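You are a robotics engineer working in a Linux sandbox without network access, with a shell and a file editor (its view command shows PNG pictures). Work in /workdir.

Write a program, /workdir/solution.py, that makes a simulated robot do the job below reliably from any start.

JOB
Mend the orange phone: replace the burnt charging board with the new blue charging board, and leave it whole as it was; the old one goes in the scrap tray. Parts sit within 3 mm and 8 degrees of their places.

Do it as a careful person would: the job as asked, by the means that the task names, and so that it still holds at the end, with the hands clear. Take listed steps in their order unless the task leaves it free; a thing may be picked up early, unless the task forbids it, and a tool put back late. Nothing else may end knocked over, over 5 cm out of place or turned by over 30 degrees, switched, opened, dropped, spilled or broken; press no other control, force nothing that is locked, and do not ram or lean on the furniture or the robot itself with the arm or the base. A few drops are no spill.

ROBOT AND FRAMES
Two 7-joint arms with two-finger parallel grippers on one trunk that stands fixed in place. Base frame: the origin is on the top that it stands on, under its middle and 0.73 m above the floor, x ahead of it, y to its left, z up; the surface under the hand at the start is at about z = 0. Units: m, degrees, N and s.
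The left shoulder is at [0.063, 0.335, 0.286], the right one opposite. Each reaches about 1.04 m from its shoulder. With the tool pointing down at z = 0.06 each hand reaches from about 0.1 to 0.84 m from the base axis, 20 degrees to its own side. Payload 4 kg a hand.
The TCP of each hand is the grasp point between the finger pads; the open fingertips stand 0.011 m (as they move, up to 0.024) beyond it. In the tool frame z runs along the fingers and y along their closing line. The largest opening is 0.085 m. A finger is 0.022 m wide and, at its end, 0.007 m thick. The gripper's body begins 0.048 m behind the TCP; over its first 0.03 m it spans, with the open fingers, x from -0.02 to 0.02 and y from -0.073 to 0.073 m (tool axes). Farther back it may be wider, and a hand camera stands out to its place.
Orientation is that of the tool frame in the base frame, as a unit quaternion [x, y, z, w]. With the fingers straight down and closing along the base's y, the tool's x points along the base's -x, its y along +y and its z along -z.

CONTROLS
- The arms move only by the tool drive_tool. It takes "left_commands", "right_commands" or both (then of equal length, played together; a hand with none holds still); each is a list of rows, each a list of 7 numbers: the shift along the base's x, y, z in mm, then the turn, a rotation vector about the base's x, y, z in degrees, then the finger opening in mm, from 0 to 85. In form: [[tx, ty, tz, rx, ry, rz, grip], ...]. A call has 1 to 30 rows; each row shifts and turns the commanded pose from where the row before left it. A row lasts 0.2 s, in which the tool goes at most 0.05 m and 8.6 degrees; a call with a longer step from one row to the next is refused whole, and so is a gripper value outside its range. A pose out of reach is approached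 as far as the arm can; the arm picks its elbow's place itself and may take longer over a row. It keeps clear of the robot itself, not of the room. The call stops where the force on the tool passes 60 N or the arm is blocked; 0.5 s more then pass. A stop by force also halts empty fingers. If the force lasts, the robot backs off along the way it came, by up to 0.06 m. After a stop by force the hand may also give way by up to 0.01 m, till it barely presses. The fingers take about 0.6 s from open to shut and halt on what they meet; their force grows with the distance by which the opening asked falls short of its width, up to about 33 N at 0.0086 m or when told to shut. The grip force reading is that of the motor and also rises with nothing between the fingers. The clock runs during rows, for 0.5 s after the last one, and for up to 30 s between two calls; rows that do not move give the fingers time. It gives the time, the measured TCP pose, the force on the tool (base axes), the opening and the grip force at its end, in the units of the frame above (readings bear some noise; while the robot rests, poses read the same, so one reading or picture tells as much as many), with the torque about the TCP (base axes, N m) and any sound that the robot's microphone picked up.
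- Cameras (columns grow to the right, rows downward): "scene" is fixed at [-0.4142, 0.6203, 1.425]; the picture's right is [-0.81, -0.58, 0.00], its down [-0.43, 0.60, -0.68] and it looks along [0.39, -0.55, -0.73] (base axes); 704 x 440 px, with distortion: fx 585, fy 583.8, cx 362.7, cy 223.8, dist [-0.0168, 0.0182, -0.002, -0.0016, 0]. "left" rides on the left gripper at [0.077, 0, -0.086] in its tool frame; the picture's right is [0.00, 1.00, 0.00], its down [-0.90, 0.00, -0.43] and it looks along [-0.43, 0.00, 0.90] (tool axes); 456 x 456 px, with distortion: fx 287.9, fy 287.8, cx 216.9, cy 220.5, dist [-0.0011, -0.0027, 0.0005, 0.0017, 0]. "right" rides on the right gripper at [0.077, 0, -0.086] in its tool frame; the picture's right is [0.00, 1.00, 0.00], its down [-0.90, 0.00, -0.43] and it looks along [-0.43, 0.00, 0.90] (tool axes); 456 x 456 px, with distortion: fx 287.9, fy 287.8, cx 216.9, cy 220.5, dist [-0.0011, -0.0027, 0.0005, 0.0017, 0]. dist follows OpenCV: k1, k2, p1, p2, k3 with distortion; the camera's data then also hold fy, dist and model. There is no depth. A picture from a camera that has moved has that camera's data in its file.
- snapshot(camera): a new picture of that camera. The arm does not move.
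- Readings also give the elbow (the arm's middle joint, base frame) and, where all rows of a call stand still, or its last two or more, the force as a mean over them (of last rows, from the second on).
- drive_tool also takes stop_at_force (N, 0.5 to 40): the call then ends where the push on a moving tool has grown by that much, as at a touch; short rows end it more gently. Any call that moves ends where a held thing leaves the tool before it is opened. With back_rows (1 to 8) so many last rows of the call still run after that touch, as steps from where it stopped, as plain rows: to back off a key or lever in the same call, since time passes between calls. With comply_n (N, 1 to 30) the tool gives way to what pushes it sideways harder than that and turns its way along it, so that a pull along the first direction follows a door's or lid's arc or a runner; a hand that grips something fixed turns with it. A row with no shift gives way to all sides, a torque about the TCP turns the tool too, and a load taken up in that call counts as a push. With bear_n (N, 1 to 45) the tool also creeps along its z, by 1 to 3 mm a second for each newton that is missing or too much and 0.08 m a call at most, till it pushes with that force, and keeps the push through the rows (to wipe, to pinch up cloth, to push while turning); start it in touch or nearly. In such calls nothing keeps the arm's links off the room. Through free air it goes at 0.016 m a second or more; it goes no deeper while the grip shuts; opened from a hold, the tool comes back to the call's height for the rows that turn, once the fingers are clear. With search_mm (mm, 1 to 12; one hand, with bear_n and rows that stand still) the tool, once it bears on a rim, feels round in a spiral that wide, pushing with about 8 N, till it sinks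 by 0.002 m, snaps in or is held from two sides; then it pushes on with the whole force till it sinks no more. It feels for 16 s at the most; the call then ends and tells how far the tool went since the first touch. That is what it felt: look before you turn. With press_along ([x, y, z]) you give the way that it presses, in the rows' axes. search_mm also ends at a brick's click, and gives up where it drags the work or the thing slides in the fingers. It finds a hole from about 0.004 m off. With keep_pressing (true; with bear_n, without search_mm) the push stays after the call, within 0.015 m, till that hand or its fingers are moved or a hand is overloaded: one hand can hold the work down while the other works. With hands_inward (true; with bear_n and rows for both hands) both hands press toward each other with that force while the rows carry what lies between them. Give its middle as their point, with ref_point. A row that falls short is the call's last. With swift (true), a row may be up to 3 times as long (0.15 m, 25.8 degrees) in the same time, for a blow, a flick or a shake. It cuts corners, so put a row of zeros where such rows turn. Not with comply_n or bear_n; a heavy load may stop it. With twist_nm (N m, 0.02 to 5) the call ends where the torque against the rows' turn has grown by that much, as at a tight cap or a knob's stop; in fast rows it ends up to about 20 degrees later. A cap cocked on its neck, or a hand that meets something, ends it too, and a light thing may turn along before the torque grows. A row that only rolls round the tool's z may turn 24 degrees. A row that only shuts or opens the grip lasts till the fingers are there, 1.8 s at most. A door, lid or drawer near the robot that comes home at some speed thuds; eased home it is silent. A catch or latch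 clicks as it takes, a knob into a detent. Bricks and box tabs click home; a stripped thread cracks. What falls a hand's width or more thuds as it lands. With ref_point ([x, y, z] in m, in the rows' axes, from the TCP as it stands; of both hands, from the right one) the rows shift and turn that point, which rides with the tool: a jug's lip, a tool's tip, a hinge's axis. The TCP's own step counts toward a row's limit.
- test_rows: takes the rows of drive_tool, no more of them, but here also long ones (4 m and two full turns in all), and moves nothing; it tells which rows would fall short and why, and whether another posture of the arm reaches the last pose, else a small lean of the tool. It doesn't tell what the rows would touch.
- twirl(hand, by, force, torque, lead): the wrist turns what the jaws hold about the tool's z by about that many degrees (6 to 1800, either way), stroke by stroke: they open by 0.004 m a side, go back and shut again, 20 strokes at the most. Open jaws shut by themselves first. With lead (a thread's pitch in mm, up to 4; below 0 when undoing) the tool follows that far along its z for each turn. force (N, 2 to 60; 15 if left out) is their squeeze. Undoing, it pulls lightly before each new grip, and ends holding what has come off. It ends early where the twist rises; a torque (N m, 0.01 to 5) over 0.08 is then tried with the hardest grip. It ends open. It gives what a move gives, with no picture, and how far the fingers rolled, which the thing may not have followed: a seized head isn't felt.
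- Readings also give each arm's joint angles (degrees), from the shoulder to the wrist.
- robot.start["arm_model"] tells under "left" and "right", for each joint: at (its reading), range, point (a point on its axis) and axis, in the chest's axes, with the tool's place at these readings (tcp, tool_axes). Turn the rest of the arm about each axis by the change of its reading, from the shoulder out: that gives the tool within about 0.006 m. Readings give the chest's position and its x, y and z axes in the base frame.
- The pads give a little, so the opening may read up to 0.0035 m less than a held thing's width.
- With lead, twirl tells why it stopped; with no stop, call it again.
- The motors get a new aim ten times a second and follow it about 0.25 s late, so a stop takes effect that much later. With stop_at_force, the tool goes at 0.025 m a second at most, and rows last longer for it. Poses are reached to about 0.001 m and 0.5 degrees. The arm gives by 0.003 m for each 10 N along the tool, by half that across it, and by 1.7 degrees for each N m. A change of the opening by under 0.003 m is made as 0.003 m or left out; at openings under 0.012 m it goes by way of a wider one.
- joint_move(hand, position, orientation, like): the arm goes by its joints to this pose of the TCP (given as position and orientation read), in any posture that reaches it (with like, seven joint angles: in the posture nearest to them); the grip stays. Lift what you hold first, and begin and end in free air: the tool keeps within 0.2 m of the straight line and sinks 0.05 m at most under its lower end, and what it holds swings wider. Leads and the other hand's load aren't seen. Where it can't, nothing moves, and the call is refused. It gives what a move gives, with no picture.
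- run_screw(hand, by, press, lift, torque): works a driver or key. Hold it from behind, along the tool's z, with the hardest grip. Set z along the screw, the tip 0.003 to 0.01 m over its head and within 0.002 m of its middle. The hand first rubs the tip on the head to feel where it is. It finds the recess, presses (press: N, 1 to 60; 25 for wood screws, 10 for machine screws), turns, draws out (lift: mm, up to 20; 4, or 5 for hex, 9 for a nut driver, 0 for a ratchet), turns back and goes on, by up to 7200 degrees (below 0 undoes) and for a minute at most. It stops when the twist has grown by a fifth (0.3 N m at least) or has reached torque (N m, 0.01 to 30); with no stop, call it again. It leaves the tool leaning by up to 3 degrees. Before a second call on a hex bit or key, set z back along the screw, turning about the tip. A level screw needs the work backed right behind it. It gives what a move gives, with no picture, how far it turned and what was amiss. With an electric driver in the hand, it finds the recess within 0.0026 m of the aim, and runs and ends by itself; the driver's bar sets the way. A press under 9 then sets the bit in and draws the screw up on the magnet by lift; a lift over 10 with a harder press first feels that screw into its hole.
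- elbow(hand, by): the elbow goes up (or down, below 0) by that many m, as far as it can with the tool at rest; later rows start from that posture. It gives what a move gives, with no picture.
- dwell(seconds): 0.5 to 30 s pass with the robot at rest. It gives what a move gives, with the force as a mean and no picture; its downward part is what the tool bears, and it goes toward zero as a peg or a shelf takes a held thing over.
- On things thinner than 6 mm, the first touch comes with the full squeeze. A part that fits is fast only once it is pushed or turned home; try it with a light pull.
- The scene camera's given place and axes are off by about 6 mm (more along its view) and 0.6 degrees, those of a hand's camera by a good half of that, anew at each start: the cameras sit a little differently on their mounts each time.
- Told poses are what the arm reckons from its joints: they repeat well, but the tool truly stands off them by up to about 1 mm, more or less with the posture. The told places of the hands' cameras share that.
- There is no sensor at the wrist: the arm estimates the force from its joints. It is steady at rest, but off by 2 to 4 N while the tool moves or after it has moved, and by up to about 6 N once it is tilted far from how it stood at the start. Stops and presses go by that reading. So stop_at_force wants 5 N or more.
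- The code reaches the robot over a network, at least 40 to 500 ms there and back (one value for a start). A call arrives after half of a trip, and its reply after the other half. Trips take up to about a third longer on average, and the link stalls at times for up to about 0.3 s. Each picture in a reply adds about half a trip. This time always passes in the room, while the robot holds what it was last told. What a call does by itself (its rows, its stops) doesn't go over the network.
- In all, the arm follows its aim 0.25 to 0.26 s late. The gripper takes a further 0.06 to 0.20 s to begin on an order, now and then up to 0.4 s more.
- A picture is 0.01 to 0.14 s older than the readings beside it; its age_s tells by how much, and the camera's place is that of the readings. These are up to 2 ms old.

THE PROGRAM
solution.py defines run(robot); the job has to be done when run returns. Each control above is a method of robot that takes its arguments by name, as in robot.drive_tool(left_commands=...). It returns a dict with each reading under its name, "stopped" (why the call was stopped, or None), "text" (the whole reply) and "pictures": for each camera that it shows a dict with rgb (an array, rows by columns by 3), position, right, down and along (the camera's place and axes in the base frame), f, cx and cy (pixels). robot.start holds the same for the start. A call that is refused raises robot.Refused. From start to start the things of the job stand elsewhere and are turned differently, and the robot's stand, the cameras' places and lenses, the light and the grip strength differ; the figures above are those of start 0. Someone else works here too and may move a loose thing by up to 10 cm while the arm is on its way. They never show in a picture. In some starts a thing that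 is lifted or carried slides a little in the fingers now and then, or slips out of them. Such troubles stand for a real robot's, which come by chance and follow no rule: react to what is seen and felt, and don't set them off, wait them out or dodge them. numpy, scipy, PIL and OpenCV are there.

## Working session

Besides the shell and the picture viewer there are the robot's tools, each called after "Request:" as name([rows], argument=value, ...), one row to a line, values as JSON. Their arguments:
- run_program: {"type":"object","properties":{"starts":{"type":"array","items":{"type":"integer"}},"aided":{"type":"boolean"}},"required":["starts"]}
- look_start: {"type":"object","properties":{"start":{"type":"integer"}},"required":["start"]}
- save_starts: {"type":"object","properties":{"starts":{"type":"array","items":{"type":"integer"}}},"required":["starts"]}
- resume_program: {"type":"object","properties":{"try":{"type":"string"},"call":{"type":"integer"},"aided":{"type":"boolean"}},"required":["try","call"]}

Start 0 reads:
clock: 0.0
left_position: [0.5432, -0.0101, 0.2894]
left_orientation: [0.0, 1.0, 0.0, 0.0]
left_ft_force: [0.0, 0.0, 0.0]
left_ft_torque: [0.0, 0.0, 0.0]
left_opening: 0.0851
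left_gripper_force: 0.1
left_joint angles: [31.7, 41.5, -8.2, 49.4, 5.4, 89.4, 142.1]
left_elbow: [0.299, 0.188, 0.602]
right_position: [0.35, -0.5203, 0.3493]
right_orientation: [0.0, 1.0, 0.001, 0.002]
right_ft_force: [0.0, 0.0, 0.0]
right_ft_torque: [0.0, 0.0, 0.0]
right_opening: 0.0851
right_gripper_force: 0.0
right_joint angles: [-14.9, 4.6, 20.6, 94.2, -1.8, 81.5, -144.2]
right_elbow: [0.093, -0.3449, 0.7049]
chest position: [0.0, 0.0001, 0.2859]
chest axes: [[1.0, -0.0002, 0.0], [0.0002, 1.0, 0.0], [0.0, 0.0, 1.0]]
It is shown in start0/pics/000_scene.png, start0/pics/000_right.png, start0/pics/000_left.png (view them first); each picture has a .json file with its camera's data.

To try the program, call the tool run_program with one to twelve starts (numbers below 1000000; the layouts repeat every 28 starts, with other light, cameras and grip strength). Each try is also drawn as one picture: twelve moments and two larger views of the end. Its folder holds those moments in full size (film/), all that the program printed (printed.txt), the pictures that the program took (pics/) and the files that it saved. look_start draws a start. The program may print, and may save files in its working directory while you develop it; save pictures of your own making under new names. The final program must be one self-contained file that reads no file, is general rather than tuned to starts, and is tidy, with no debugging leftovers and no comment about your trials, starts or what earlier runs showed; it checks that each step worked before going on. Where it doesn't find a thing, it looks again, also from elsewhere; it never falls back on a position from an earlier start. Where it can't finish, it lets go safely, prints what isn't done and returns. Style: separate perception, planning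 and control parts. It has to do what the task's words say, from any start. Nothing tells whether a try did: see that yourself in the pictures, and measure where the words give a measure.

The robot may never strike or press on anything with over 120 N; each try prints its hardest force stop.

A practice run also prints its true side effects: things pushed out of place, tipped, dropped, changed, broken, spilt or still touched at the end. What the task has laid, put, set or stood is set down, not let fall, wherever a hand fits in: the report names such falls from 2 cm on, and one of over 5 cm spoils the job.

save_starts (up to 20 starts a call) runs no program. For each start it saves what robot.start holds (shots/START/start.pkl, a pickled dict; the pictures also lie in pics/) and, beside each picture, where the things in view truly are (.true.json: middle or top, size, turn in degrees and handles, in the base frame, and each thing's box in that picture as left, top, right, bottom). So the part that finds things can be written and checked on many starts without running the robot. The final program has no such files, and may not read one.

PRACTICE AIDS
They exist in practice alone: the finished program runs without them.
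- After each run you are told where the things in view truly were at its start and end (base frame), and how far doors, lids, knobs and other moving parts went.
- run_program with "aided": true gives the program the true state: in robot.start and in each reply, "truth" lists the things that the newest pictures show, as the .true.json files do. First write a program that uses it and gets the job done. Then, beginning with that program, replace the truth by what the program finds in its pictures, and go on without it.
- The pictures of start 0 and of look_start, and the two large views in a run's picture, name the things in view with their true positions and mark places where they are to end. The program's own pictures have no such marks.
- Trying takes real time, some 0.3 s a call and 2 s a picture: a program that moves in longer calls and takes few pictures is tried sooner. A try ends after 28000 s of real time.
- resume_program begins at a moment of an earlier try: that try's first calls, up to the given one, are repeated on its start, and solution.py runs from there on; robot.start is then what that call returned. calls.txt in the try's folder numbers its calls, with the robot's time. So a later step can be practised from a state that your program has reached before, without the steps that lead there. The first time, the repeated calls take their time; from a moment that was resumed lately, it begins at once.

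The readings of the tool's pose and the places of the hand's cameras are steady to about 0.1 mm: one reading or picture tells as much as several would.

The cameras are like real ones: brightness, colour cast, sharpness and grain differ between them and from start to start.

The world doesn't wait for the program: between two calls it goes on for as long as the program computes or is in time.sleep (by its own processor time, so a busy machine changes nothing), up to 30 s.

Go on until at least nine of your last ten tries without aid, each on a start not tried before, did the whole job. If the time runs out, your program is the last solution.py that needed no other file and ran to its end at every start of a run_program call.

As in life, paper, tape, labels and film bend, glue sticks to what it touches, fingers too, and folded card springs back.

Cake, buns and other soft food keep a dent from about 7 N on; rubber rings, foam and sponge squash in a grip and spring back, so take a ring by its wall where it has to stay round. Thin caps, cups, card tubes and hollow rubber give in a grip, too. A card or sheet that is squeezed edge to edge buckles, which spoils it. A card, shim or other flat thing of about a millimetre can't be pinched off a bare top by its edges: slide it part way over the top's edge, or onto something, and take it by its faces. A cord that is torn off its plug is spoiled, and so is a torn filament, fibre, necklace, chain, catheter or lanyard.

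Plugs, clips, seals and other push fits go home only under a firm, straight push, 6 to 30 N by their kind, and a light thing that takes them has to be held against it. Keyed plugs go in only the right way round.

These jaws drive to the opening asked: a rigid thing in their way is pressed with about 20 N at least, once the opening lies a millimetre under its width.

```bash
cd /workdir; ls -laR . | head -50; cat start0/pics/*.json; nproc; free -g; python3 -c "import cv2, scipy, numpy; print(cv2.__version__, scipy.__version__, numpy.__version__)"
```

```text
.:
total 16
drwxr-xr-x  4 agent agent 4096 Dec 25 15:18 .
drwxr-xr-x 22 root  root  4096 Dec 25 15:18 ..
drwxr-xr-x  2 agent agent 4096 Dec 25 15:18 pics
drwxr-xr-x  3 agent agent 4096 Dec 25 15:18 start0

./pics:
total 8
drwxr-xr-x 2 agent agent 4096 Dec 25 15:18 .
drwxr-xr-x 4 agent agent 4096 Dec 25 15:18 ..

./start0:
total 12
drwxr-xr-x 3 agent agent 4096 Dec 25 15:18 .
drwxr-xr-x 4 agent agent 4096 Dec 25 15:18 ..
drwxr-xr-x 2 agent agent 4096 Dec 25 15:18 pics

./start0/pics:
total 1028
drwxr-xr-x 2 agent agent   4096 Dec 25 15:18 .
drwxr-xr-x 3 agent agent   4096 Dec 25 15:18 ..
-rw-r--r-- 1 agent agent    269 Jan  1  1970 000_left.json
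-rw-r--r-- 1 agent agent 305868 Jan  1  1970 000_left.png
-rw-r--r-- 1 agent agent    272 Jan  1  1970 000_right.json
-rw-r--r-- 1 agent agent 275242 Jan  1  1970 000_right.png
-rw-r--r-- 1 agent agent    277 Jan  1  1970 000_scene.json
-rw-r--r-- 1 agent agent 445197 Jan  1  1970 000_scene.png
{"position": [0.4677, -0.01, 0.3758], "right": [-0.0002, 1.0, 0.0006], "down": [0.903, -0.0, 0.4298], "along": [0.4298, 0.0007, -0.903], "f": 287.9, "cx": 216.9, "cy": 220.5, "fy": 287.8, "dist": [-0.0011, -0.0027, 0.0005, 0.0017, 0], "model": "radial", "age_s": 0.067}{"position": [0.2731, -0.5204, 0.4357], "right": [-0.0012, 1.0, 0.0024], "down": [0.9017, 0.0, 0.4324], "along": [0.4324, 0.0027, -0.9017], "f": 287.9, "cx": 216.9, "cy": 220.5, "fy": 287.8, "dist": [-0.0011, -0.0027, 0.0005, 0.0017, 0], "model": "radial", "age_s": 0.095}{"position": [-0.4142, 0.6203, 1.425], "right": [-0.8138, -0.5811, 0.0], "down": [-0.4265, 0.5974, -0.6791], "along": [0.3946, -0.5527, -0.734], "f": 585.0, "cx": 362.7, "cy": 223.8, "fy": 583.8, "dist": [-0.0168, 0.0182, -0.002, -0.0016, 0], "model": "radial", "age_s": 0.063}2
               total        used        free      shared  buff/cache   available
Mem:               3           0           3           0           0           3
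Swap:              0           0           0
4.12.0 1.16.1 2.3.5
```

View /workdir/start0/pics/000_scene.png

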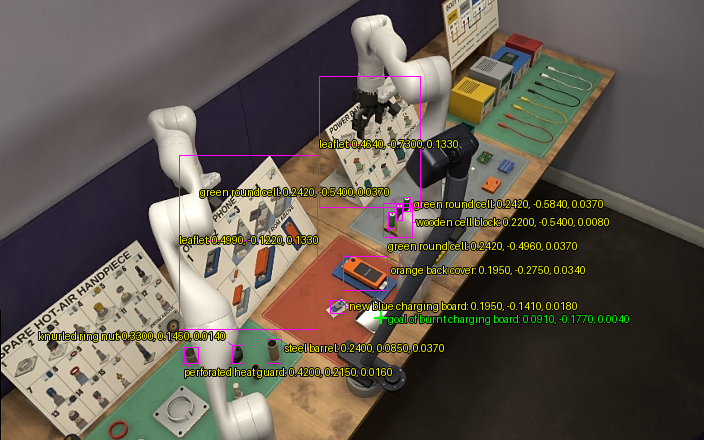

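View /workdir/start0/pics/000_left.png

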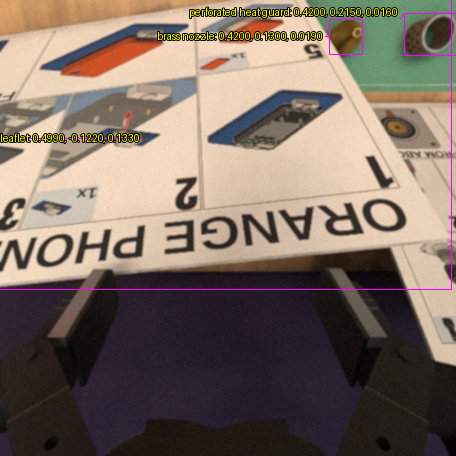

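View /workdir/start0/pics/000_right.png

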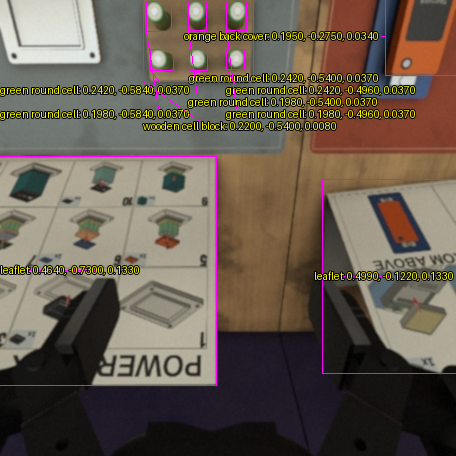

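Request:
save_starts(starts=[0,1,2,3,4,5,6,7,8,9,10,11,12,13,14,15,16,17,18,19])

```text
shots/0: start.pkl, pics/000_scene.true.json, pics/000_right.true.json, pics/000_left.true.json
shots/1: start.pkl, pics/000_scene.true.json, pics/000_right.true.json, pics/000_left.true.json
shots/2: start.pkl, pics/000_scene.true.json, pics/000_right.true.json, pics/000_left.true.json
shots/3: start.pkl, pics/000_scene.true.json, pics/000_right.true.json, pics/000_left.true.json
shots/4: start.pkl, pics/000_scene.true.json, pics/000_right.true.json, pics/000_left.true.json
shots/5: start.pkl, pics/000_scene.true.json, pics/000_right.true.json, pics/000_left.true.json
shots/6: start.pkl, pics/000_scene.true.json, pics/000_right.true.json, pics/000_left.true.json
shots/7: start.pkl, pics/000_scene.true.json, pics/000_right.true.json, pics/000_left.true.json
shots/8: start.pkl, pics/000_scene.true.json, pics/000_right.true.json, pics/000_left.true.json
shots/9: start.pkl, pics/000_scene.true.json, pics/000_right.true.json, pics/000_left.true.json
shots/10: start.pkl, pics/000_scene.true.json, pics/000_right.true.json, pics/000_left.true.json
shots/11: start.pkl, pics/000_scene.true.json, pics/000_right.true.json, pics/000_left.true.json
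shots/12: start.pkl, pics/000_scene.true.json, pics/000_right.true.json, pics/000_left.true.json
shots/13: start.pkl, pics/000_scene.true.json, pics/000_right.true.json, pics/000_left.true.json
shots/14: start.pkl, pics/000_scene.true.json, pics/000_right.true.json, pics/000_left.true.json
shots/15: start.pkl, pics/000_scene.true.json, pics/000_right.true.json, pics/000_left.true.json
shots/16: start.pkl, pics/000_scene.true.json, pics/000_right.true.json, pics/000_left.true.json
shots/17: start.pkl, pics/000_scene.true.json, pics/000_right.true.json, pics/000_left.true.json
shots/18: start.pkl, pics/000_scene.true.json, pics/000_right.true.json, pics/000_left.true.json
shots/19: start.pkl, pics/000_scene.true.json, pics/000_right.true.json, pics/000_left.true.json
```

Request:
look_start(start=1)

```text
clock: 0.0
left_position: [0.4598, -0.0161, 0.3584]
left_orientation: [0.0, 1.0, -0.001, 0.0]
left_ft_force: [0.0, 0.0, 0.0]
left_ft_torque: [0.0, 0.0, 0.0]
left_opening: 0.0852
left_gripper_force: 0.1
left_joint angles: [25.0, 34.3, -34.4, 54.8, 18.7, 95.5, 127.3]
left_elbow: [0.2751, 0.237, 0.635]
right_position: [0.4047, -0.4538, 0.3389]
right_orientation: [-0.001, 1.0, 0.0, 0.001]
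right_ft_force: [0.0, 0.0, 0.0]
right_ft_torque: [0.0, 0.0, 0.0]
right_opening: 0.0852
right_gripper_force: 0.0
right_joint angles: [24.5, 9.6, 53.3, 93.6, -7.8, 80.7, -150.2]
right_elbow: [0.1321, -0.306, 0.7]
chest position: [0.0003, 0.0, 0.2859]
chest axes: [[1.0, -0.0002, 0.0], [0.0002, 1.0, 0.0], [0.0, 0.0, 1.0]]
pictures: runs/002_start1/pics/000_scene.png, runs/002_start1/pics/000_right.png, runs/002_start1/pics/000_left.png
```

```bash
cd /workdir; cat shots/0/pics/000_scene.true.json; echo; cat shots/0/pics/000_right.true.json; echo; python3 -c "
import pickle
d=pickle.load(open('shots/0/start.pkl','rb'))
for k,v in d.items():
    if k=='pictures':
        for c,p in v.items(): print(c,{a:(b if a!='rgb' else b.shape) for a,b in p.items()})
    else: print(k,v)
"
```

```text
{"time_s": 0.0, "things": [{"name": "new blue charging board", "centre": [0.195, -0.141, 0.018], "size": [0.044, 0.019, 0.009], "yaw": -105.0, "tilt": 0, "foot_top_z": [0.014, 0.023], "box": [330, 300, 345, 313]}, {"name": "orange back cover", "centre": [0.195, -0.275, 0.034], "size": [0.056, 0.126, 0.016], "yaw": -90.0, "tilt": 0, "foot_top_z": [0.026, 0.042], "box": [343, 256, 387, 290]}, {"name": "scrap", "top": [0.091, -0.177, 0.004], "size": [0.094, 0.074], "yaw": -93.0}, {"name": "leaflet", "centre": [0.499, -0.122, 0.133], "size": [0.42, 0.193, 0.265], "yaw": -83.0, "tilt": 0, "foot_top_z": [0.0, 0.265], "box": [179, 155, 317, 329]}, {"name": "green round cell", "centre": [0.242, -0.54, 0.037], "size": [0.018, 0.018, 0.065], "yaw": -90.0, "tilt": 0, "foot_top_z": [0.004, 0.069], "box": [396, 204, 402, 220]}, {"name": "green round cell", "centre": [0.242, -0.496, 0.037], "size": [0.018, 0.018, 0.065], "yaw": -90.0, "tilt": 0, "foot_top_z": [0.004, 0.069], "box": [388, 212, 395, 228]},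 {"name": "brass nozzle", "centre": [0.42, 0.13, 0.019], "size": [0.031, 0.031, 0.037], "yaw": -90.0, "tilt": 0, "foot_top_z": [0.0, 0.037]}, {"name": "green round cell", "centre": [0.242, -0.584, 0.037], "size": [0.018, 0.018, 0.065], "yaw": -90.0, "tilt": 0, "foot_top_z": [0.004, 0.069], "box": [403, 197, 410, 211]}, {"name": "green round cell", "centre": [0.198, -0.54, 0.037], "size": [0.018, 0.018, 0.065], "yaw": -90.0, "tilt": 0, "foot_top_z": [0.004, 0.069]}, {"name": "green round cell", "centre": [0.198, -0.496, 0.037], "size": [0.018, 0.018, 0.065], "yaw": -90.0, "tilt": 0, "foot_top_z": [0.004, 0.069]}, {"name": "green round cell", "centre": [0.198, -0.584, 0.037], "size": [0.018, 0.018, 0.065], "yaw": -90.0, "tilt": 0, "foot_top_z": [0.004, 0.069]}, {"name": "leaflet", "centre": [0.464, -0.73, 0.133], "size": [0.42, 0.193, 0.265], "yaw": -90.0, "tilt": 0, "foot_top_z": [0.0, 0.265], "box": [319, 76, 420, 207]}, {"name": "wooden cell block", "centre": [0.22, -0.54, 0.008], "size": [0.132, 0.088, 0.016], "yaw": -90.0, "tilt": 0, "foot_top_z": [0.0, 0.016], "box": [383, 203, 412, 237]}, {"name": "perforated heat guard", "centre": [0.42, 0.215, 0.016], "size": [0.033, 0.033, 0.032], "yaw": -90.0, "tilt": 0, "foot_top_z": [0.0, 0.032], "box": [184, 347, 198, 363]}, {"name": "knurled ring nut", "centre": [0.33, 0.145, 0.014], "size": [0.042, 0.042, 0.027], "yaw": -90.0, "tilt": 0, "foot_top_z": [0.0, 0.027], "box": [232, 345, 243, 363]}, {"name": "steel barrel", "centre": [0.24, 0.085, 0.037], "size": [0.031, 0.031, 0.074], "yaw": -90.0, "tilt": 0, "foot_top_z": [0.0, 0.074], "box": [267, 339, 281, 363]}]}
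{"time_s": 0.0, "things": [{"name": "new blue charging board", "centre": [0.195, -0.141, 0.018], "size": [0.044, 0.019, 0.009], "yaw": -105.0, "tilt": 0, "foot_top_z": [0.014, 0.023]}, {"name": "orange back cover", "centre": [0.195, -0.275, 0.034], "size": [0.056, 0.126, 0.016], "yaw": -90.0, "tilt": 0, "foot_top_z": [0.026, 0.042], "box": [385, -19, 457, 75]}, {"name": "scrap", "top": [0.091, -0.177, 0.004], "size": [0.094, 0.074], "yaw": -93.0}, {"name": "leaflet", "centre": [0.499, -0.122, 0.133], "size": [0.42, 0.193, 0.265], "yaw": -83.0, "tilt": 0, "foot_top_z": [0.0, 0.265], "box": [322, 179, 457, 373]}, {"name": "green round cell", "centre": [0.242, -0.54, 0.037], "size": [0.018, 0.018, 0.065], "yaw": -90.0, "tilt": 0, "foot_top_z": [0.004, 0.069], "box": [189, 49, 207, 70]}, {"name": "green round cell", "centre": [0.242, -0.496, 0.037], "size": [0.018, 0.018, 0.065], "yaw": -90.0, "tilt": 0, "foot_top_z": [0.004, 0.069], "box": [226, 49, 244, 69]}, {"name": "brass nozzle", "centre": [0.42, 0.13, 0.019], "size": [0.031, 0.031, 0.037], "yaw": -90.0, "tilt": 0, "foot_top_z": [0.0, 0.037]}, {"name": "green round cell", "centre": [0.242, -0.584, 0.037], "size": [0.018, 0.018, 0.065], "yaw": -90.0, "tilt": 0, "foot_top_z": [0.004, 0.069], "box": [150, 49, 173, 70]}, {"name": "green round cell", "centre": [0.198, -0.54, 0.037], "size": [0.018, 0.018, 0.065], "yaw": -90.0, "tilt": 0, "foot_top_z": [0.004, 0.069], "box": [188, 1, 206, 30]}, {"name": "green round cell", "centre": [0.198, -0.496, 0.037], "size": [0.018, 0.018, 0.065], "yaw": -90.0, "tilt": 0, "foot_top_z": [0.004, 0.069], "box": [226, 1, 246, 30]}, {"name": "green round cell", "centre": [0.198, -0.584, 0.037], "size": [0.018, 0.018, 0.065], "yaw": -90.0, "tilt": 0, "foot_top_z": [0.004, 0.069], "box": [146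, 1, 171, 31]}, {"name": "leaflet", "centre": [0.464, -0.73, 0.133], "size": [0.42, 0.193, 0.265], "yaw": -90.0, "tilt": 0, "foot_top_z": [0.0, 0.265], "box": [-21, 156, 216, 385]}, {"name": "wooden cell block", "centre": [0.22, -0.54, 0.008], "size": [0.132, 0.088, 0.016], "yaw": -90.0, "tilt": 0, "foot_top_z": [0.0, 0.016], "box": [143, -2, 253, 81]}, {"name": "perforated heat guard", "centre": [0.42, 0.215, 0.016], "size": [0.033, 0.033, 0.032], "yaw": -90.0, "tilt": 0, "foot_top_z": [0.0, 0.032]}, {"name": "knurled ring nut", "centre": [0.33, 0.145, 0.014], "size": [0.042, 0.042, 0.027], "yaw": -90.0, "tilt": 0, "foot_top_z": [0.0, 0.027]}, {"name": "steel barrel", "centre": [0.24, 0.085, 0.037], "size": [0.031, 0.031, 0.074], "yaw": -90.0, "tilt": 0, "foot_top_z": [0.0, 0.074]}]}
stopped None
text clock: 0.0
left_position: [0.5432, -0.0101, 0.2894]
left_orientation: [0.0, 1.0, 0.0, 0.0]
left_ft_force: [0.0, 0.0, 0.0]
left_ft_torque: [0.0, 0.0, 0.0]
left_opening: 0.0851
left_gripper_force: 0.1
left_joint angles: [31.7, 41.5, -8.2, 49.4, 5.4, 89.4, 142.1]
left_elbow: [0.299, 0.188, 0.602]
right_position: [0.35, -0.5203, 0.3493]
right_orientation: [0.0, 1.0, 0.001, 0.002]
right_ft_force: [0.0, 0.0, 0.0]
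right_ft_torque: [0.0, 0.0, 0.0]
right_opening: 0.0851
right_gripper_force: 0.0
right_joint angles: [-14.9, 4.6, 20.6, 94.2, -1.8, 81.5, -144.2]
right_elbow: [0.093, -0.3449, 0.7049]
chest position: [0.0, 0.0001, 0.2859]
chest axes: [[1.0, -0.0002, 0.0], [0.0002, 1.0, 0.0], [0.0, 0.0, 1.0]]
clock 0.0
left_position [0.5432, -0.0101, 0.2894]
left_orientation [0.0, 1.0, 0.0, 0.0]
left_ft_force [0.0, 0.0, 0.0]
left_ft_torque [0.0, 0.0, 0.0]
left_opening 0.0851
left_gripper_force 0.1
left_joint angles [31.7, 41.5, -8.2, 49.4, 5.4, 89.4, 142.1]
left_elbow [0.299, 0.188, 0.602]
right_position [0.35, -0.5203, 0.3493]
right_orientation [0.0, 1.0, 0.001, 0.002]
right_ft_force [0.0, 0.0, 0.0]
right_ft_torque [0.0, 0.0, 0.0]
right_opening 0.0851
right_gripper_force 0.0
right_joint angles [-14.9, 4.6, 20.6, 94.2, -1.8, 81.5, -144.2]
right_elbow [0.093, -0.3449, 0.7049]
chest position [0.0, 0.0001, 0.2859]
chest axes [[1.0, -0.0002, 0.0], [0.0002, 1.0, 0.0], [0.0, 0.0, 1.0]]
scene {'position': array([-0.4142,  0.6203,  1.425 ]), 'right': array([-0.8138, -0.5811,  0.    ]), 'down': array([-0.4265,  0.5974, -0.6791]), 'along': array([ 0.3946, -0.5527, -0.734 ]), 'f': 585.0, 'cx': 362.7, 'cy': 223.8, 'fy': 583.8, 'dist': array([-0.0168,  0.0182, -0.002 , -0.0016,  0.    ]), 'model': 'radial', 'age_s': 0.063, 'rgb': (440, 704, 3)}
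right {'position': array([ 0.2731, -0.5204,  0.4357]), 'right': array([-0.0012,  1.    ,  0.0024]), 'down': array([0.9017, 0.    , 0.4324]), 'along': array([ 0.4324,  0.0027, -0.9017]), 'f': 287.9, 'cx': 216.9, 'cy': 220.5, 'fy': 287.8, 'dist': array([-0.0011, -0.0027,  0.0005,  0.0017,  0.    ]), 'model': 'radial', 'age_s': 0.095, 'rgb': (456, 456, 3)}
left {'position': array([ 0.4677, -0.01  ,  0.3758]), 'right': array([-2.e-04,  1.e+00,  6.e-04]), 'down': array([ 0.903 , -0.    ,  0.4298]), 'along': array([ 4.298e-01,  7.000e-04, -9.030e-01]), 'f': 287.9, 'cx': 216.9, 'cy': 220.5, 'fy': 287.8, 'dist': array([-0.0011, -0.0027,  0.0005,  0.0017,  0.    ]), 'model': 'radial', 'age_s': 0.067, 'rgb': (456, 456, 3)}
arm_model {'left': {'at': [31.73, 41.5, -8.17, 49.37, 5.41, 89.43, 142.09], 'range': [[-175.0, 175.0], [-126.0, 126.0], [-175.0, 175.0], [2.0, 145.0], [-175.0, 175.0], [-117.0, 117.0], [-175.0, 175.0]], 'point': [[0.06, 0.33, -0.1283], [0.0628, 0.3346, 0.0], [0.1847, 0.2667, 0.1576], [0.2994, 0.1884, 0.3158], [0.4599, 0.0552, 0.3143], [0.5434, -0.01, 0.3132], [0.5433, -0.0101, 0.1457]], 'axis': [[0.0, 0.0, -1.0], [0.5259, 0.8505, 0.0], [0.5636, -0.3485, 0.749], [0.6111, 0.7859, -0.0942], [0.7888, -0.6146, -0.0101], [0.6146, 0.7888, 0.0001], [-0.0001, 0.0002, -1.0]], 'slides': [False, False, False, False, False, False, False], 'tcp': [0.5432, -0.0101, 0.0037], 'tool_axes': [[-1.0, 0.0003, 0.0001], [0.0003, 1.0, 0.0002], [-0.0001, 0.0002, -1.0]]}, 'right': {'at': [-14.94, 4.56, 20.62, 94.19, -1.83, 81.49, -144.21], 'range': [[-175.0, 175.0], [-126.0, 126.0], [-175.0, 175.0], [2.0, 145.0], [-175.0, 175.0], [-117.0, 117.0], [-175.0, 175.0]], 'point': [[0.06, -0.33, -0.1283], [0.0586, -0.3352, 0.0], [0.0731, -0.3457, 0.2098], [0.093, -0.3448, 0.4193], [0.264, -0.46,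 0.3885], [0.3492, -0.5211, 0.3729], [0.3497, -0.5205, 0.2054]], 'axis': [[0.0, 0.0, 1.0], [0.2578, 0.9662, 0.0], [-0.0768, 0.0205, -0.9968], [0.5805, 0.8138, -0.028], [-0.8029, 0.5777, 0.147], [0.5845, 0.8114, 0.0035], [-0.0028, -0.0023, 1.0]], 'slides': [False, False, False, False, False, False, False], 'tcp': [0.3501, -0.5202, 0.0634], 'tool_axes': [[-1.0, -0.0005, -0.0028], [-0.0005, 1.0, 0.0023], [0.0028, 0.0023, -1.0]]}}
```

View /workdir/runs/002_start1/pics/000_scene.png

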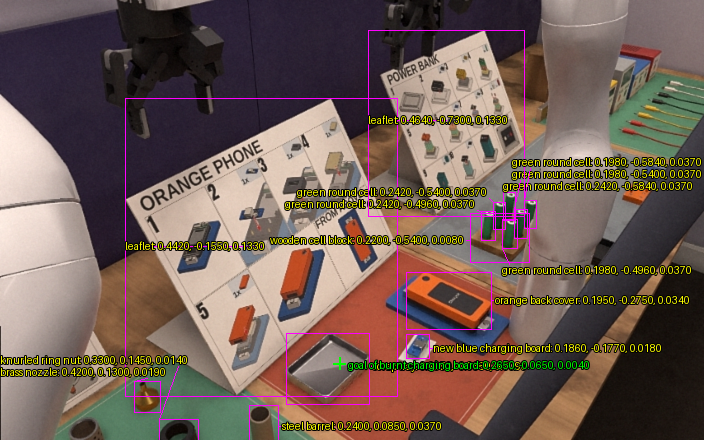

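Request:
save_starts(starts=[20,21,22,23,24,25,26,27,28,29,30,31,32,33,34,35,36,37,38,39])

```text
shots/20: start.pkl, pics/000_scene.true.json, pics/000_right.true.json, pics/000_left.true.json
shots/21: start.pkl, pics/000_scene.true.json, pics/000_right.true.json, pics/000_left.true.json
shots/22: start.pkl, pics/000_scene.true.json, pics/000_right.true.json, pics/000_left.true.json
shots/23: start.pkl, pics/000_scene.true.json, pics/000_right.true.json, pics/000_left.true.json
shots/24: start.pkl, pics/000_scene.true.json, pics/000_right.true.json, pics/000_left.true.json
shots/25: start.pkl, pics/000_scene.true.json, pics/000_right.true.json, pics/000_left.true.json
shots/26: start.pkl, pics/000_scene.true.json, pics/000_right.true.json, pics/000_left.true.json
shots/27: start.pkl, pics/000_scene.true.json, pics/000_right.true.json, pics/000_left.true.json
shots/28: start.pkl, pics/000_scene.true.json, pics/000_right.true.json, pics/000_left.true.json
shots/29: start.pkl, pics/000_scene.true.json, pics/000_right.true.json, pics/000_left.true.json
shots/30: start.pkl, pics/000_scene.true.json, pics/000_right.true.json, pics/000_left.true.json
shots/31: start.pkl, pics/000_scene.true.json, pics/000_right.true.json, pics/000_left.true.json
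shots/32: start.pkl, pics/000_scene.true.json, pics/000_right.true.json, pics/000_left.true.json
shots/33: start.pkl, pics/000_scene.true.json, pics/000_right.true.json, pics/000_left.true.json
shots/34: start.pkl, pics/000_scene.true.json, pics/000_right.true.json, pics/000_left.true.json
shots/35: start.pkl, pics/000_scene.true.json, pics/000_right.true.json, pics/000_left.true.json
shots/36: start.pkl, pics/000_scene.true.json, pics/000_right.true.json, pics/000_left.true.json
shots/37: start.pkl, pics/000_scene.true.json, pics/000_right.true.json, pics/000_left.true.json
shots/38: start.pkl, pics/000_scene.true.json, pics/000_right.true.json, pics/000_left.true.json
shots/39: start.pkl, pics/000_scene.true.json, pics/000_right.true.json, pics/000_left.true.json
```

```bash
cd /workdir; mkdir -p tmp; cat > tmp/summ.py <<'E'
import pickle,json,numpy as np,cv2
ims=[]
for s in range(40):
    d=pickle.load(open(f'shots/{s}/start.pkl','rb'))
    T={}
    for c in ['scene','left','right']:
        for t in json.load(open(f'shots/{s}/pics/000_{c}.true.json'))['things']:
            n=t['name']
            if n=='leaflet':
                n='leaflet%d'%(t['centre'][1]<-0.6)
            T[n]=t
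    def f(n):
        t=T.get(n)
        return '-' if t is None else f"{t.get('centre',t.get('top'))} {t['yaw']:.0f}"
    print(s,'|',f('orange back cover'),'|',f('new blue charging board'),'|',f('scrap'),'|',f('leaflet0'),'|',np.round(d['pictures']['scene']['position'],2),round(d['pictures']['scene']['f']),d['pictures']['scene']['rgb'].shape[:2],d['pictures']['right']['f'],d['pictures']['right']['rgb'].shape[:2], d['left_position'],d['right_position'],d['chest position'])
    if s==39: print(T.keys())
    ims.append(cv2.resize(d['pictures']['scene']['rgb'][...,::-1],(528,330)))
for k in range(0,36,12):
    cv2.imwrite(f'tmp/m{k}.png',np.vstack([np.hstack(ims[k+i:k+i+3]) for i in range(0,12,3)]))
E
python3 tmp/summ.py
```

```text
0 | [0.195, -0.275, 0.034] -90 | [0.195, -0.141, 0.018] -105 | [0.091, -0.177, 0.004] -93 | [0.499, -0.122, 0.133] -83 | [-0.41  0.62  1.42] 585 (440, 704) 287.9 (456, 456) [0.5432, -0.0101, 0.2894] [0.35, -0.5203, 0.3493] [0.0, 0.0001, 0.2859]
1 | [0.195, -0.275, 0.034] -90 | [0.186, -0.177, 0.018] -81 | [0.265, -0.065, 0.004] -90 | [0.442, -0.155, 0.133] -86 | [-0.13  0.38  0.64] 576 (440, 704) 287.9 (456, 456) [0.4598, -0.0161, 0.3584] [0.4047, -0.4538, 0.3389] [0.0003, 0.0, 0.2859]
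2 | [0.195, -0.275, 0.034] -90 | [0.182, -0.155, 0.018] -76 | [0.265, -0.065, 0.004] -90 | [0.468, -0.149, 0.133] -81 | [-0.03 -0.98  0.62] 585 (440, 704) 287.9 (456, 456) [0.5398, -0.059, 0.2945] [0.4702, -0.5866, 0.2753] [0.0001, 0.0001, 0.2857]
3 | [0.195, -0.275, 0.034] -90 | [0.28, -0.169, 0.018] -72 | [0.105, -0.167, 0.004] -36 | [0.457, -0.162, 0.133] -85 | [-0.07  0.36  0.74] 564 (440, 704) 287.9 (456, 456) [0.5433, -0.0272, 0.2901] [0.3744, -0.5045, 0.3134] [-0.0001, -0.0, 0.2858]
4 | [0.195, -0.275, 0.034] -90 | [0.209, -0.174, 0.018] -115 | - | [0.584, 0.34, 0.133] -90 | [0.07 0.61 0.97] 585 (440, 704) 287.9 (456, 456) [0.5425, -0.0294, 0.3018] [0.4035, -0.5693, 0.3223] [0.0, -0.0, 0.2858]
5 | [0.195, -0.275, 0.034] -90 | [0.268, -0.135, 0.018] -120 | [0.134, -0.166, 0.004] 104 | [0.492, -0.142, 0.133] -90 | [-0.02  0.22  0.85] 525 (440, 704) 287.9 (456, 456) [0.542, -0.04, 0.3024] [0.3993, -0.5407, 0.3105] [0.0003, -0.0, 0.2859]
6 | [0.195, -0.275, 0.034] -90 | [0.196, -0.171, 0.018] -89 | [0.265, -0.065, 0.004] -90 | [0.492, -0.131, 0.133] -98 | [-0.25  0.35  0.59] 585 (440, 704) 287.9 (456, 456) [0.3717, -0.0585, 0.2714] [0.3612, -0.4911, 0.3518] [0.0, 0.0001, 0.2858]
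7 | [0.195, -0.275, 0.034] -90 | [0.197, -0.181, 0.018] -84 | [0.184, -0.085, 0.004] -8 | [0.433, -0.173, 0.133] -93 | [-0.4   0.62  1.35] 585 (440, 704) 287.9 (456, 456) [0.3751, -0.0264, 0.3532] [0.4392, -0.4578, 0.3447] [0.0, 0.0001, 0.2859]
8 | [0.195, -0.275, 0.034] -90 | [0.24, -0.167, 0.018] -77 | [0.265, -0.065, 0.004] -90 | [0.525, -0.142, 0.133] -85 | [-0.08  0.22  0.77] 518 (440, 704) 287.9 (456, 456) [0.4539, -0.076, 0.3354] [0.4077, -0.4761, 0.3235] [0.0, -0.0, 0.2858]
9 | [0.195, -0.275, 0.034] -90 | [0.238, -0.174, 0.018] -98 | [0.265, -0.065, 0.004] -90 | [0.471, -0.15, 0.133] -84 | [-0.19  0.25  0.7 ] 533 (440, 704) 287.9 (456, 456) [0.4517, -0.0861, 0.2882] [0.4424, -0.5133, 0.3301] [0.0001, 0.0001, 0.2857]
10 | [0.195, -0.275, 0.034] -90 | [0.263, -0.179, 0.018] -93 | [0.265, -0.065, 0.004] -90 | [0.483, -0.136, 0.133] -100 | [-0.16  0.27  0.73] 585 (440, 704) 287.9 (456, 456) [0.3747, -0.0399, 0.2618] [0.4166, -0.4689, 0.2485] [0.0001, 0.0, 0.2859]
11 | [0.195, -0.275, 0.034] -90 | [0.19, -0.172, 0.018] -92 | [0.265, -0.065, 0.004] -90 | [0.516, -0.161, 0.133] -86 | [-0.08  0.26  0.75] 494 (440, 704) 287.9 (456, 456) [0.3756, -0.021, 0.277] [0.4376, -0.5904, 0.3114] [-0.0002, 0.0001, 0.2857]
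12 | [0.195, -0.275, 0.034] -90 | [0.207, -0.168, 0.018] -109 | [0.32, -0.196, 0.004] -63 | [0.538, -0.155, 0.133] -89 | [-0.19  0.3   0.66] 585 (440, 704) 287.9 (456, 456) [0.3732, -0.0482, 0.2678] [0.3914, -0.4816, 0.3048] [-0.0001, -0.0002, 0.2858]
13 | [0.195, -0.275, 0.034] -90 | [0.202, -0.174, 0.018] -91 | [0.265, -0.065, 0.004] -90 | [0.488, -0.14, 0.133] -74 | [-0.09  0.19  0.79] 565 (440, 704) 287.9 (456, 456) [0.5418, -0.0423, 0.3117] [0.4619, -0.4969, 0.2535] [-0.0001, -0.0003, 0.286]
14 | [0.195, -0.275, 0.034] -90 | [0.279, -0.171, 0.018] -103 | [0.265, -0.065, 0.004] -90 | [0.475, -0.164, 0.133] -86 | [-0.12  0.24  0.71] 585 (440, 704) 287.9 (456, 456) [0.538, -0.0784, 0.2986] [0.4007, -0.4552, 0.2575] [0.0001, 0.0, 0.2858]
15 | [0.195, -0.275, 0.034] -90 | [0.242, -0.174, 0.018] -95 | [0.113, -0.168, 0.004] 4 | [0.428, -0.127, 0.133] -84 | [-0.25  0.31  0.67] 585 (440, 704) 287.9 (456, 456) [0.3749, -0.033, 0.2791] [0.3568, -0.5158, 0.336] [-0.0, -0.0001, 0.2856]
16 | [0.195, -0.275, 0.034] -90 | [0.276, -0.17, 0.018] -67 | [0.265, -0.065, 0.004] -90 | [0.432, -0.128, 0.133] -88 | [-0.08  0.19  0.82] 550 (440, 704) 287.9 (456, 456) [0.542, -0.0371, 0.3354] [0.4143, -0.448, 0.3248] [0.0, -0.0002, 0.2859]
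17 | [0.195, -0.275, 0.034] -90 | [0.194, -0.165, 0.018] -83 | [0.265, -0.065, 0.004] -90 | [0.492, -0.179, 0.133] -89 | [-0.3   0.5   0.91] 585 (440, 704) 287.9 (456, 456) [0.5398, -0.0575, 0.3243] [0.364, -0.5518, 0.3309] [-0.0, 0.0001, 0.2856]
18 | [0.195, -0.275, 0.034] -90 | [0.242, -0.17, 0.018] -102 | [0.265, -0.065, 0.004] -90 | [0.536, -0.155, 0.133] -96 | [-0.21  0.31  0.64] 585 (440, 704) 287.9 (456, 456) [0.3749, -0.0353, 0.2642] [0.4299, -0.6172, 0.2693] [-0.0001, 0.0001, 0.2859]
19 | [0.195, -0.275, 0.034] -90 | [0.19, -0.16, 0.018] -91 | [0.265, -0.065, 0.004] -90 | [0.584, 0.34, 0.133] -90 | [0.02 0.22 0.87] 517 (440, 704) 287.9 (456, 456) [0.5436, -0.0012, 0.2984] [0.4259, -0.6205, 0.2496] [0.0001, -0.0001, 0.2857]
20 | [0.195, -0.275, 0.034] -90 | [0.228, -0.14, 0.018] -74 | [0.322, -0.159, 0.004] -104 | [0.541, -0.162, 0.133] -90 | [-0.13  0.16  0.77] 550 (440, 704) 287.9 (456, 456) [0.5389, -0.0705, 0.286] [0.4157, -0.6273, 0.3068] [0.0, 0.0, 0.2857]
21 | [0.195, -0.275, 0.034] -90 | [0.24, -0.142, 0.018] -80 | [0.14, -0.16, 0.004] 64 | [0.509, -0.144, 0.133] -100 | [-0.03  0.36  0.74] 555 (440, 704) 287.9 (456, 456) [0.453, -0.0771, 0.3579] [0.4089, -0.6318, 0.2725] [0.0001, -0.0002, 0.286]
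22 | [0.195, -0.275, 0.034] -90 | [0.228, -0.171, 0.018] -101 | [0.265, -0.065, 0.004] -90 | [0.448, -0.136, 0.133] -83 | [-0.07  0.38  0.59] 563 (440, 704) 287.9 (456, 456) [0.5416, -0.0476, 0.3056] [0.4528, -0.6009, 0.2698] [0.0, 0.0001, 0.2857]
23 | [0.195, -0.275, 0.034] -90 | [0.184, -0.148, 0.018] -81 | [0.265, -0.065, 0.004] -90 | [0.505, -0.137, 0.133] -87 | [-0.01  0.21  0.83] 498 (440, 704) 287.9 (456, 456) [0.3739, -0.0446, 0.2699] [0.3597, -0.5133, 0.332] [0.0001, 0.0001, 0.2857]
24 | [0.195, -0.275, 0.034] -90 | [0.252, -0.172, 0.018] -97 | [0.127, -0.156, 0.004] 97 | [0.512, -0.154, 0.133] -98 | [-0.14  0.22  0.82] 573 (440, 704) 287.9 (456, 456) [0.3748, -0.0325, 0.2737] [0.382, -0.4634, 0.3062] [0.0001, 0.0001, 0.2859]
25 | [0.195, -0.275, 0.034] -90 | [0.246, -0.132, 0.018] -73 | [0.126, -0.172, 0.004] 13 | [0.584, 0.34, 0.133] -90 | [-0.01  0.38  0.75] 565 (440, 704) 287.9 (456, 456) [0.5433, -0.0089, 0.3298] [0.4779, -0.5559, 0.3217] [0.0, -0.0, 0.2857]
26 | [0.195, -0.275, 0.034] -90 | [0.248, -0.178, 0.018] -88 | [0.265, -0.065, 0.004] -90 | [0.531, -0.138, 0.133] -77 | [-0.36  0.12  0.62] 585 (440, 704) 287.9 (456, 456) [0.4523, -0.0817, 0.2808] [0.4293, -0.6112, 0.3106] [-0.0002, 0.0001, 0.2859]
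27 | [0.195, -0.275, 0.034] -90 | [0.252, -0.181, 0.018] -92 | [0.265, -0.065, 0.004] -90 | [0.451, -0.171, 0.133] -96 | [-0.19  0.34  0.56] 585 (440, 704) 287.9 (456, 456) [0.3762, -0.0167, 0.3565] [0.4165, -0.4687, 0.2623] [-0.0001, -0.0001, 0.2858]
28 | [0.195, -0.275, 0.034] -90 | [0.195, -0.141, 0.018] -105 | [0.091, -0.177, 0.004] -93 | [0.499, -0.122, 0.133] -83 | [-0.08  0.44  0.59] 585 (440, 704) 287.9 (456, 456) [0.5376, -0.079, 0.3142] [0.4627, -0.5192, 0.3079] [0.0002, -0.0, 0.2858]
29 | [0.195, -0.275, 0.034] -90 | [0.186, -0.177, 0.018] -81 | [0.265, -0.065, 0.004] -90 | [0.442, -0.155, 0.133] -86 | [-0.04  0.21  0.81] 467 (440, 704) 287.9 (456, 456) [0.4524, -0.0816, 0.312] [0.4165, -0.5563, 0.3505] [-0.0001, -0.0001, 0.2857]
30 | [0.195, -0.275, 0.034] -90 | [0.182, -0.155, 0.018] -76 | [0.265, -0.065, 0.004] -90 | [0.468, -0.149, 0.133] -81 | [-0.24  0.53  0.93] 585 (440, 704) 287.9 (456, 456) [0.5412, -0.0507, 0.3201] [0.4843, -0.5522, 0.2705] [-0.0001, 0.0001, 0.2857]
31 | [0.195, -0.275, 0.034] -90 | [0.28, -0.169, 0.018] -72 | [0.105, -0.167, 0.004] -37 | [0.457, -0.162, 0.133] -85 | [-0.14  0.21  0.82] 524 (440, 704) 287.9 (456, 456) [0.3715, -0.0601, 0.3332] [0.4392, -0.4809, 0.3091] [-0.0, -0.0001, 0.2858]
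32 | [0.195, -0.275, 0.034] -90 | [0.209, -0.174, 0.018] -115 | [0.265, -0.065, 0.004] -90 | [0.478, -0.131, 0.133] -107 | [0.05 0.37 0.72] 542 (440, 704) 287.9 (456, 456) [0.4593, -0.0116, 0.3581] [0.4056, -0.4693, 0.313] [0.0, -0.0, 0.2858]
33 | [0.195, -0.275, 0.034] -90 | [0.268, -0.135, 0.018] -120 | [0.134, -0.166, 0.004] 104 | [0.492, -0.142, 0.133] -90 | [0.   0.32 0.78] 545 (440, 704) 287.9 (456, 456) [0.4532, -0.0793, 0.3581] [0.4514, -0.6027, 0.2815] [-0.0, -0.0, 0.2857]
34 | [0.195, -0.275, 0.034] -90 | [0.196, -0.171, 0.018] -89 | [0.265, -0.065, 0.004] -90 | [0.492, -0.131, 0.133] -98 | [-0.11  0.28  0.76] 512 (440, 704) 287.9 (456, 456) [0.3729, -0.0495, 0.2284] [0.4355, -0.6137, 0.3239] [-0.0, -0.0, 0.2859]
35 | [0.195, -0.275, 0.034] -90 | [0.197, -0.181, 0.018] -84 | [0.184, -0.085, 0.004] -8 | [0.433, -0.173, 0.133] -93 | [-0.21  0.38  1.07] 585 (440, 704) 287.9 (456, 456) [0.3736, -0.0433, 0.3476] [0.469, -0.5877, 0.2481] [0.0001, -0.0, 0.2858]
36 | [0.195, -0.275, 0.034] -90 | [0.24, -0.167, 0.018] -77 | [0.265, -0.065, 0.004] -90 | [0.524, -0.142, 0.133] -85 | [-0.13 -0.95  0.6 ] 585 (440, 704) 287.9 (456, 456) [0.3743, -0.0384, 0.2724] [0.4382, -0.5771, 0.326] [-0.0, 0.0002, 0.2859]
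37 | [0.195, -0.275, 0.034] -90 | [0.238, -0.174, 0.018] -98 | [0.265, -0.065, 0.004] -90 | [0.471, -0.15, 0.133] -84 | [-0.05  0.35  0.67] 534 (440, 704) 287.9 (456, 456) [0.3761, -0.0021, 0.2552] [0.4506, -0.6027, 0.2631] [-0.0, -0.0, 0.2857]
38 | [0.195, -0.275, 0.034] -90 | [0.263, -0.179, 0.018] -93 | [0.265, -0.065, 0.004] -90 | [0.483, -0.136, 0.133] -100 | [-0.04  0.31  0.72] 509 (440, 704) 287.9 (456, 456) [0.5418, -0.0455, 0.2962] [0.4752, -0.5832, 0.2907] [0.0, -0.0001, 0.2859]
39 | [0.195, -0.275, 0.034] -90 | [0.19, -0.172, 0.018] -92 | [0.265, -0.065, 0.004] -90 | [0.516, -0.161, 0.133] -86 | [-0.14  0.35  0.59] 544 (440, 704) 287.9 (456, 456) [0.3756, -0.0267, 0.2541] [0.3542, -0.5175, 0.3408] [0.0002, 0.0001, 0.2857]
dict_keys(['new blue charging board', 'orange back cover', 'scrap', 'leaflet0', 'scrap tray', 'steel barrel', 'brass nozzle', 'knurled ring nut', 'mica sleeve', 'green round cell', 'perforated heat guard', 'white rest block'])
```

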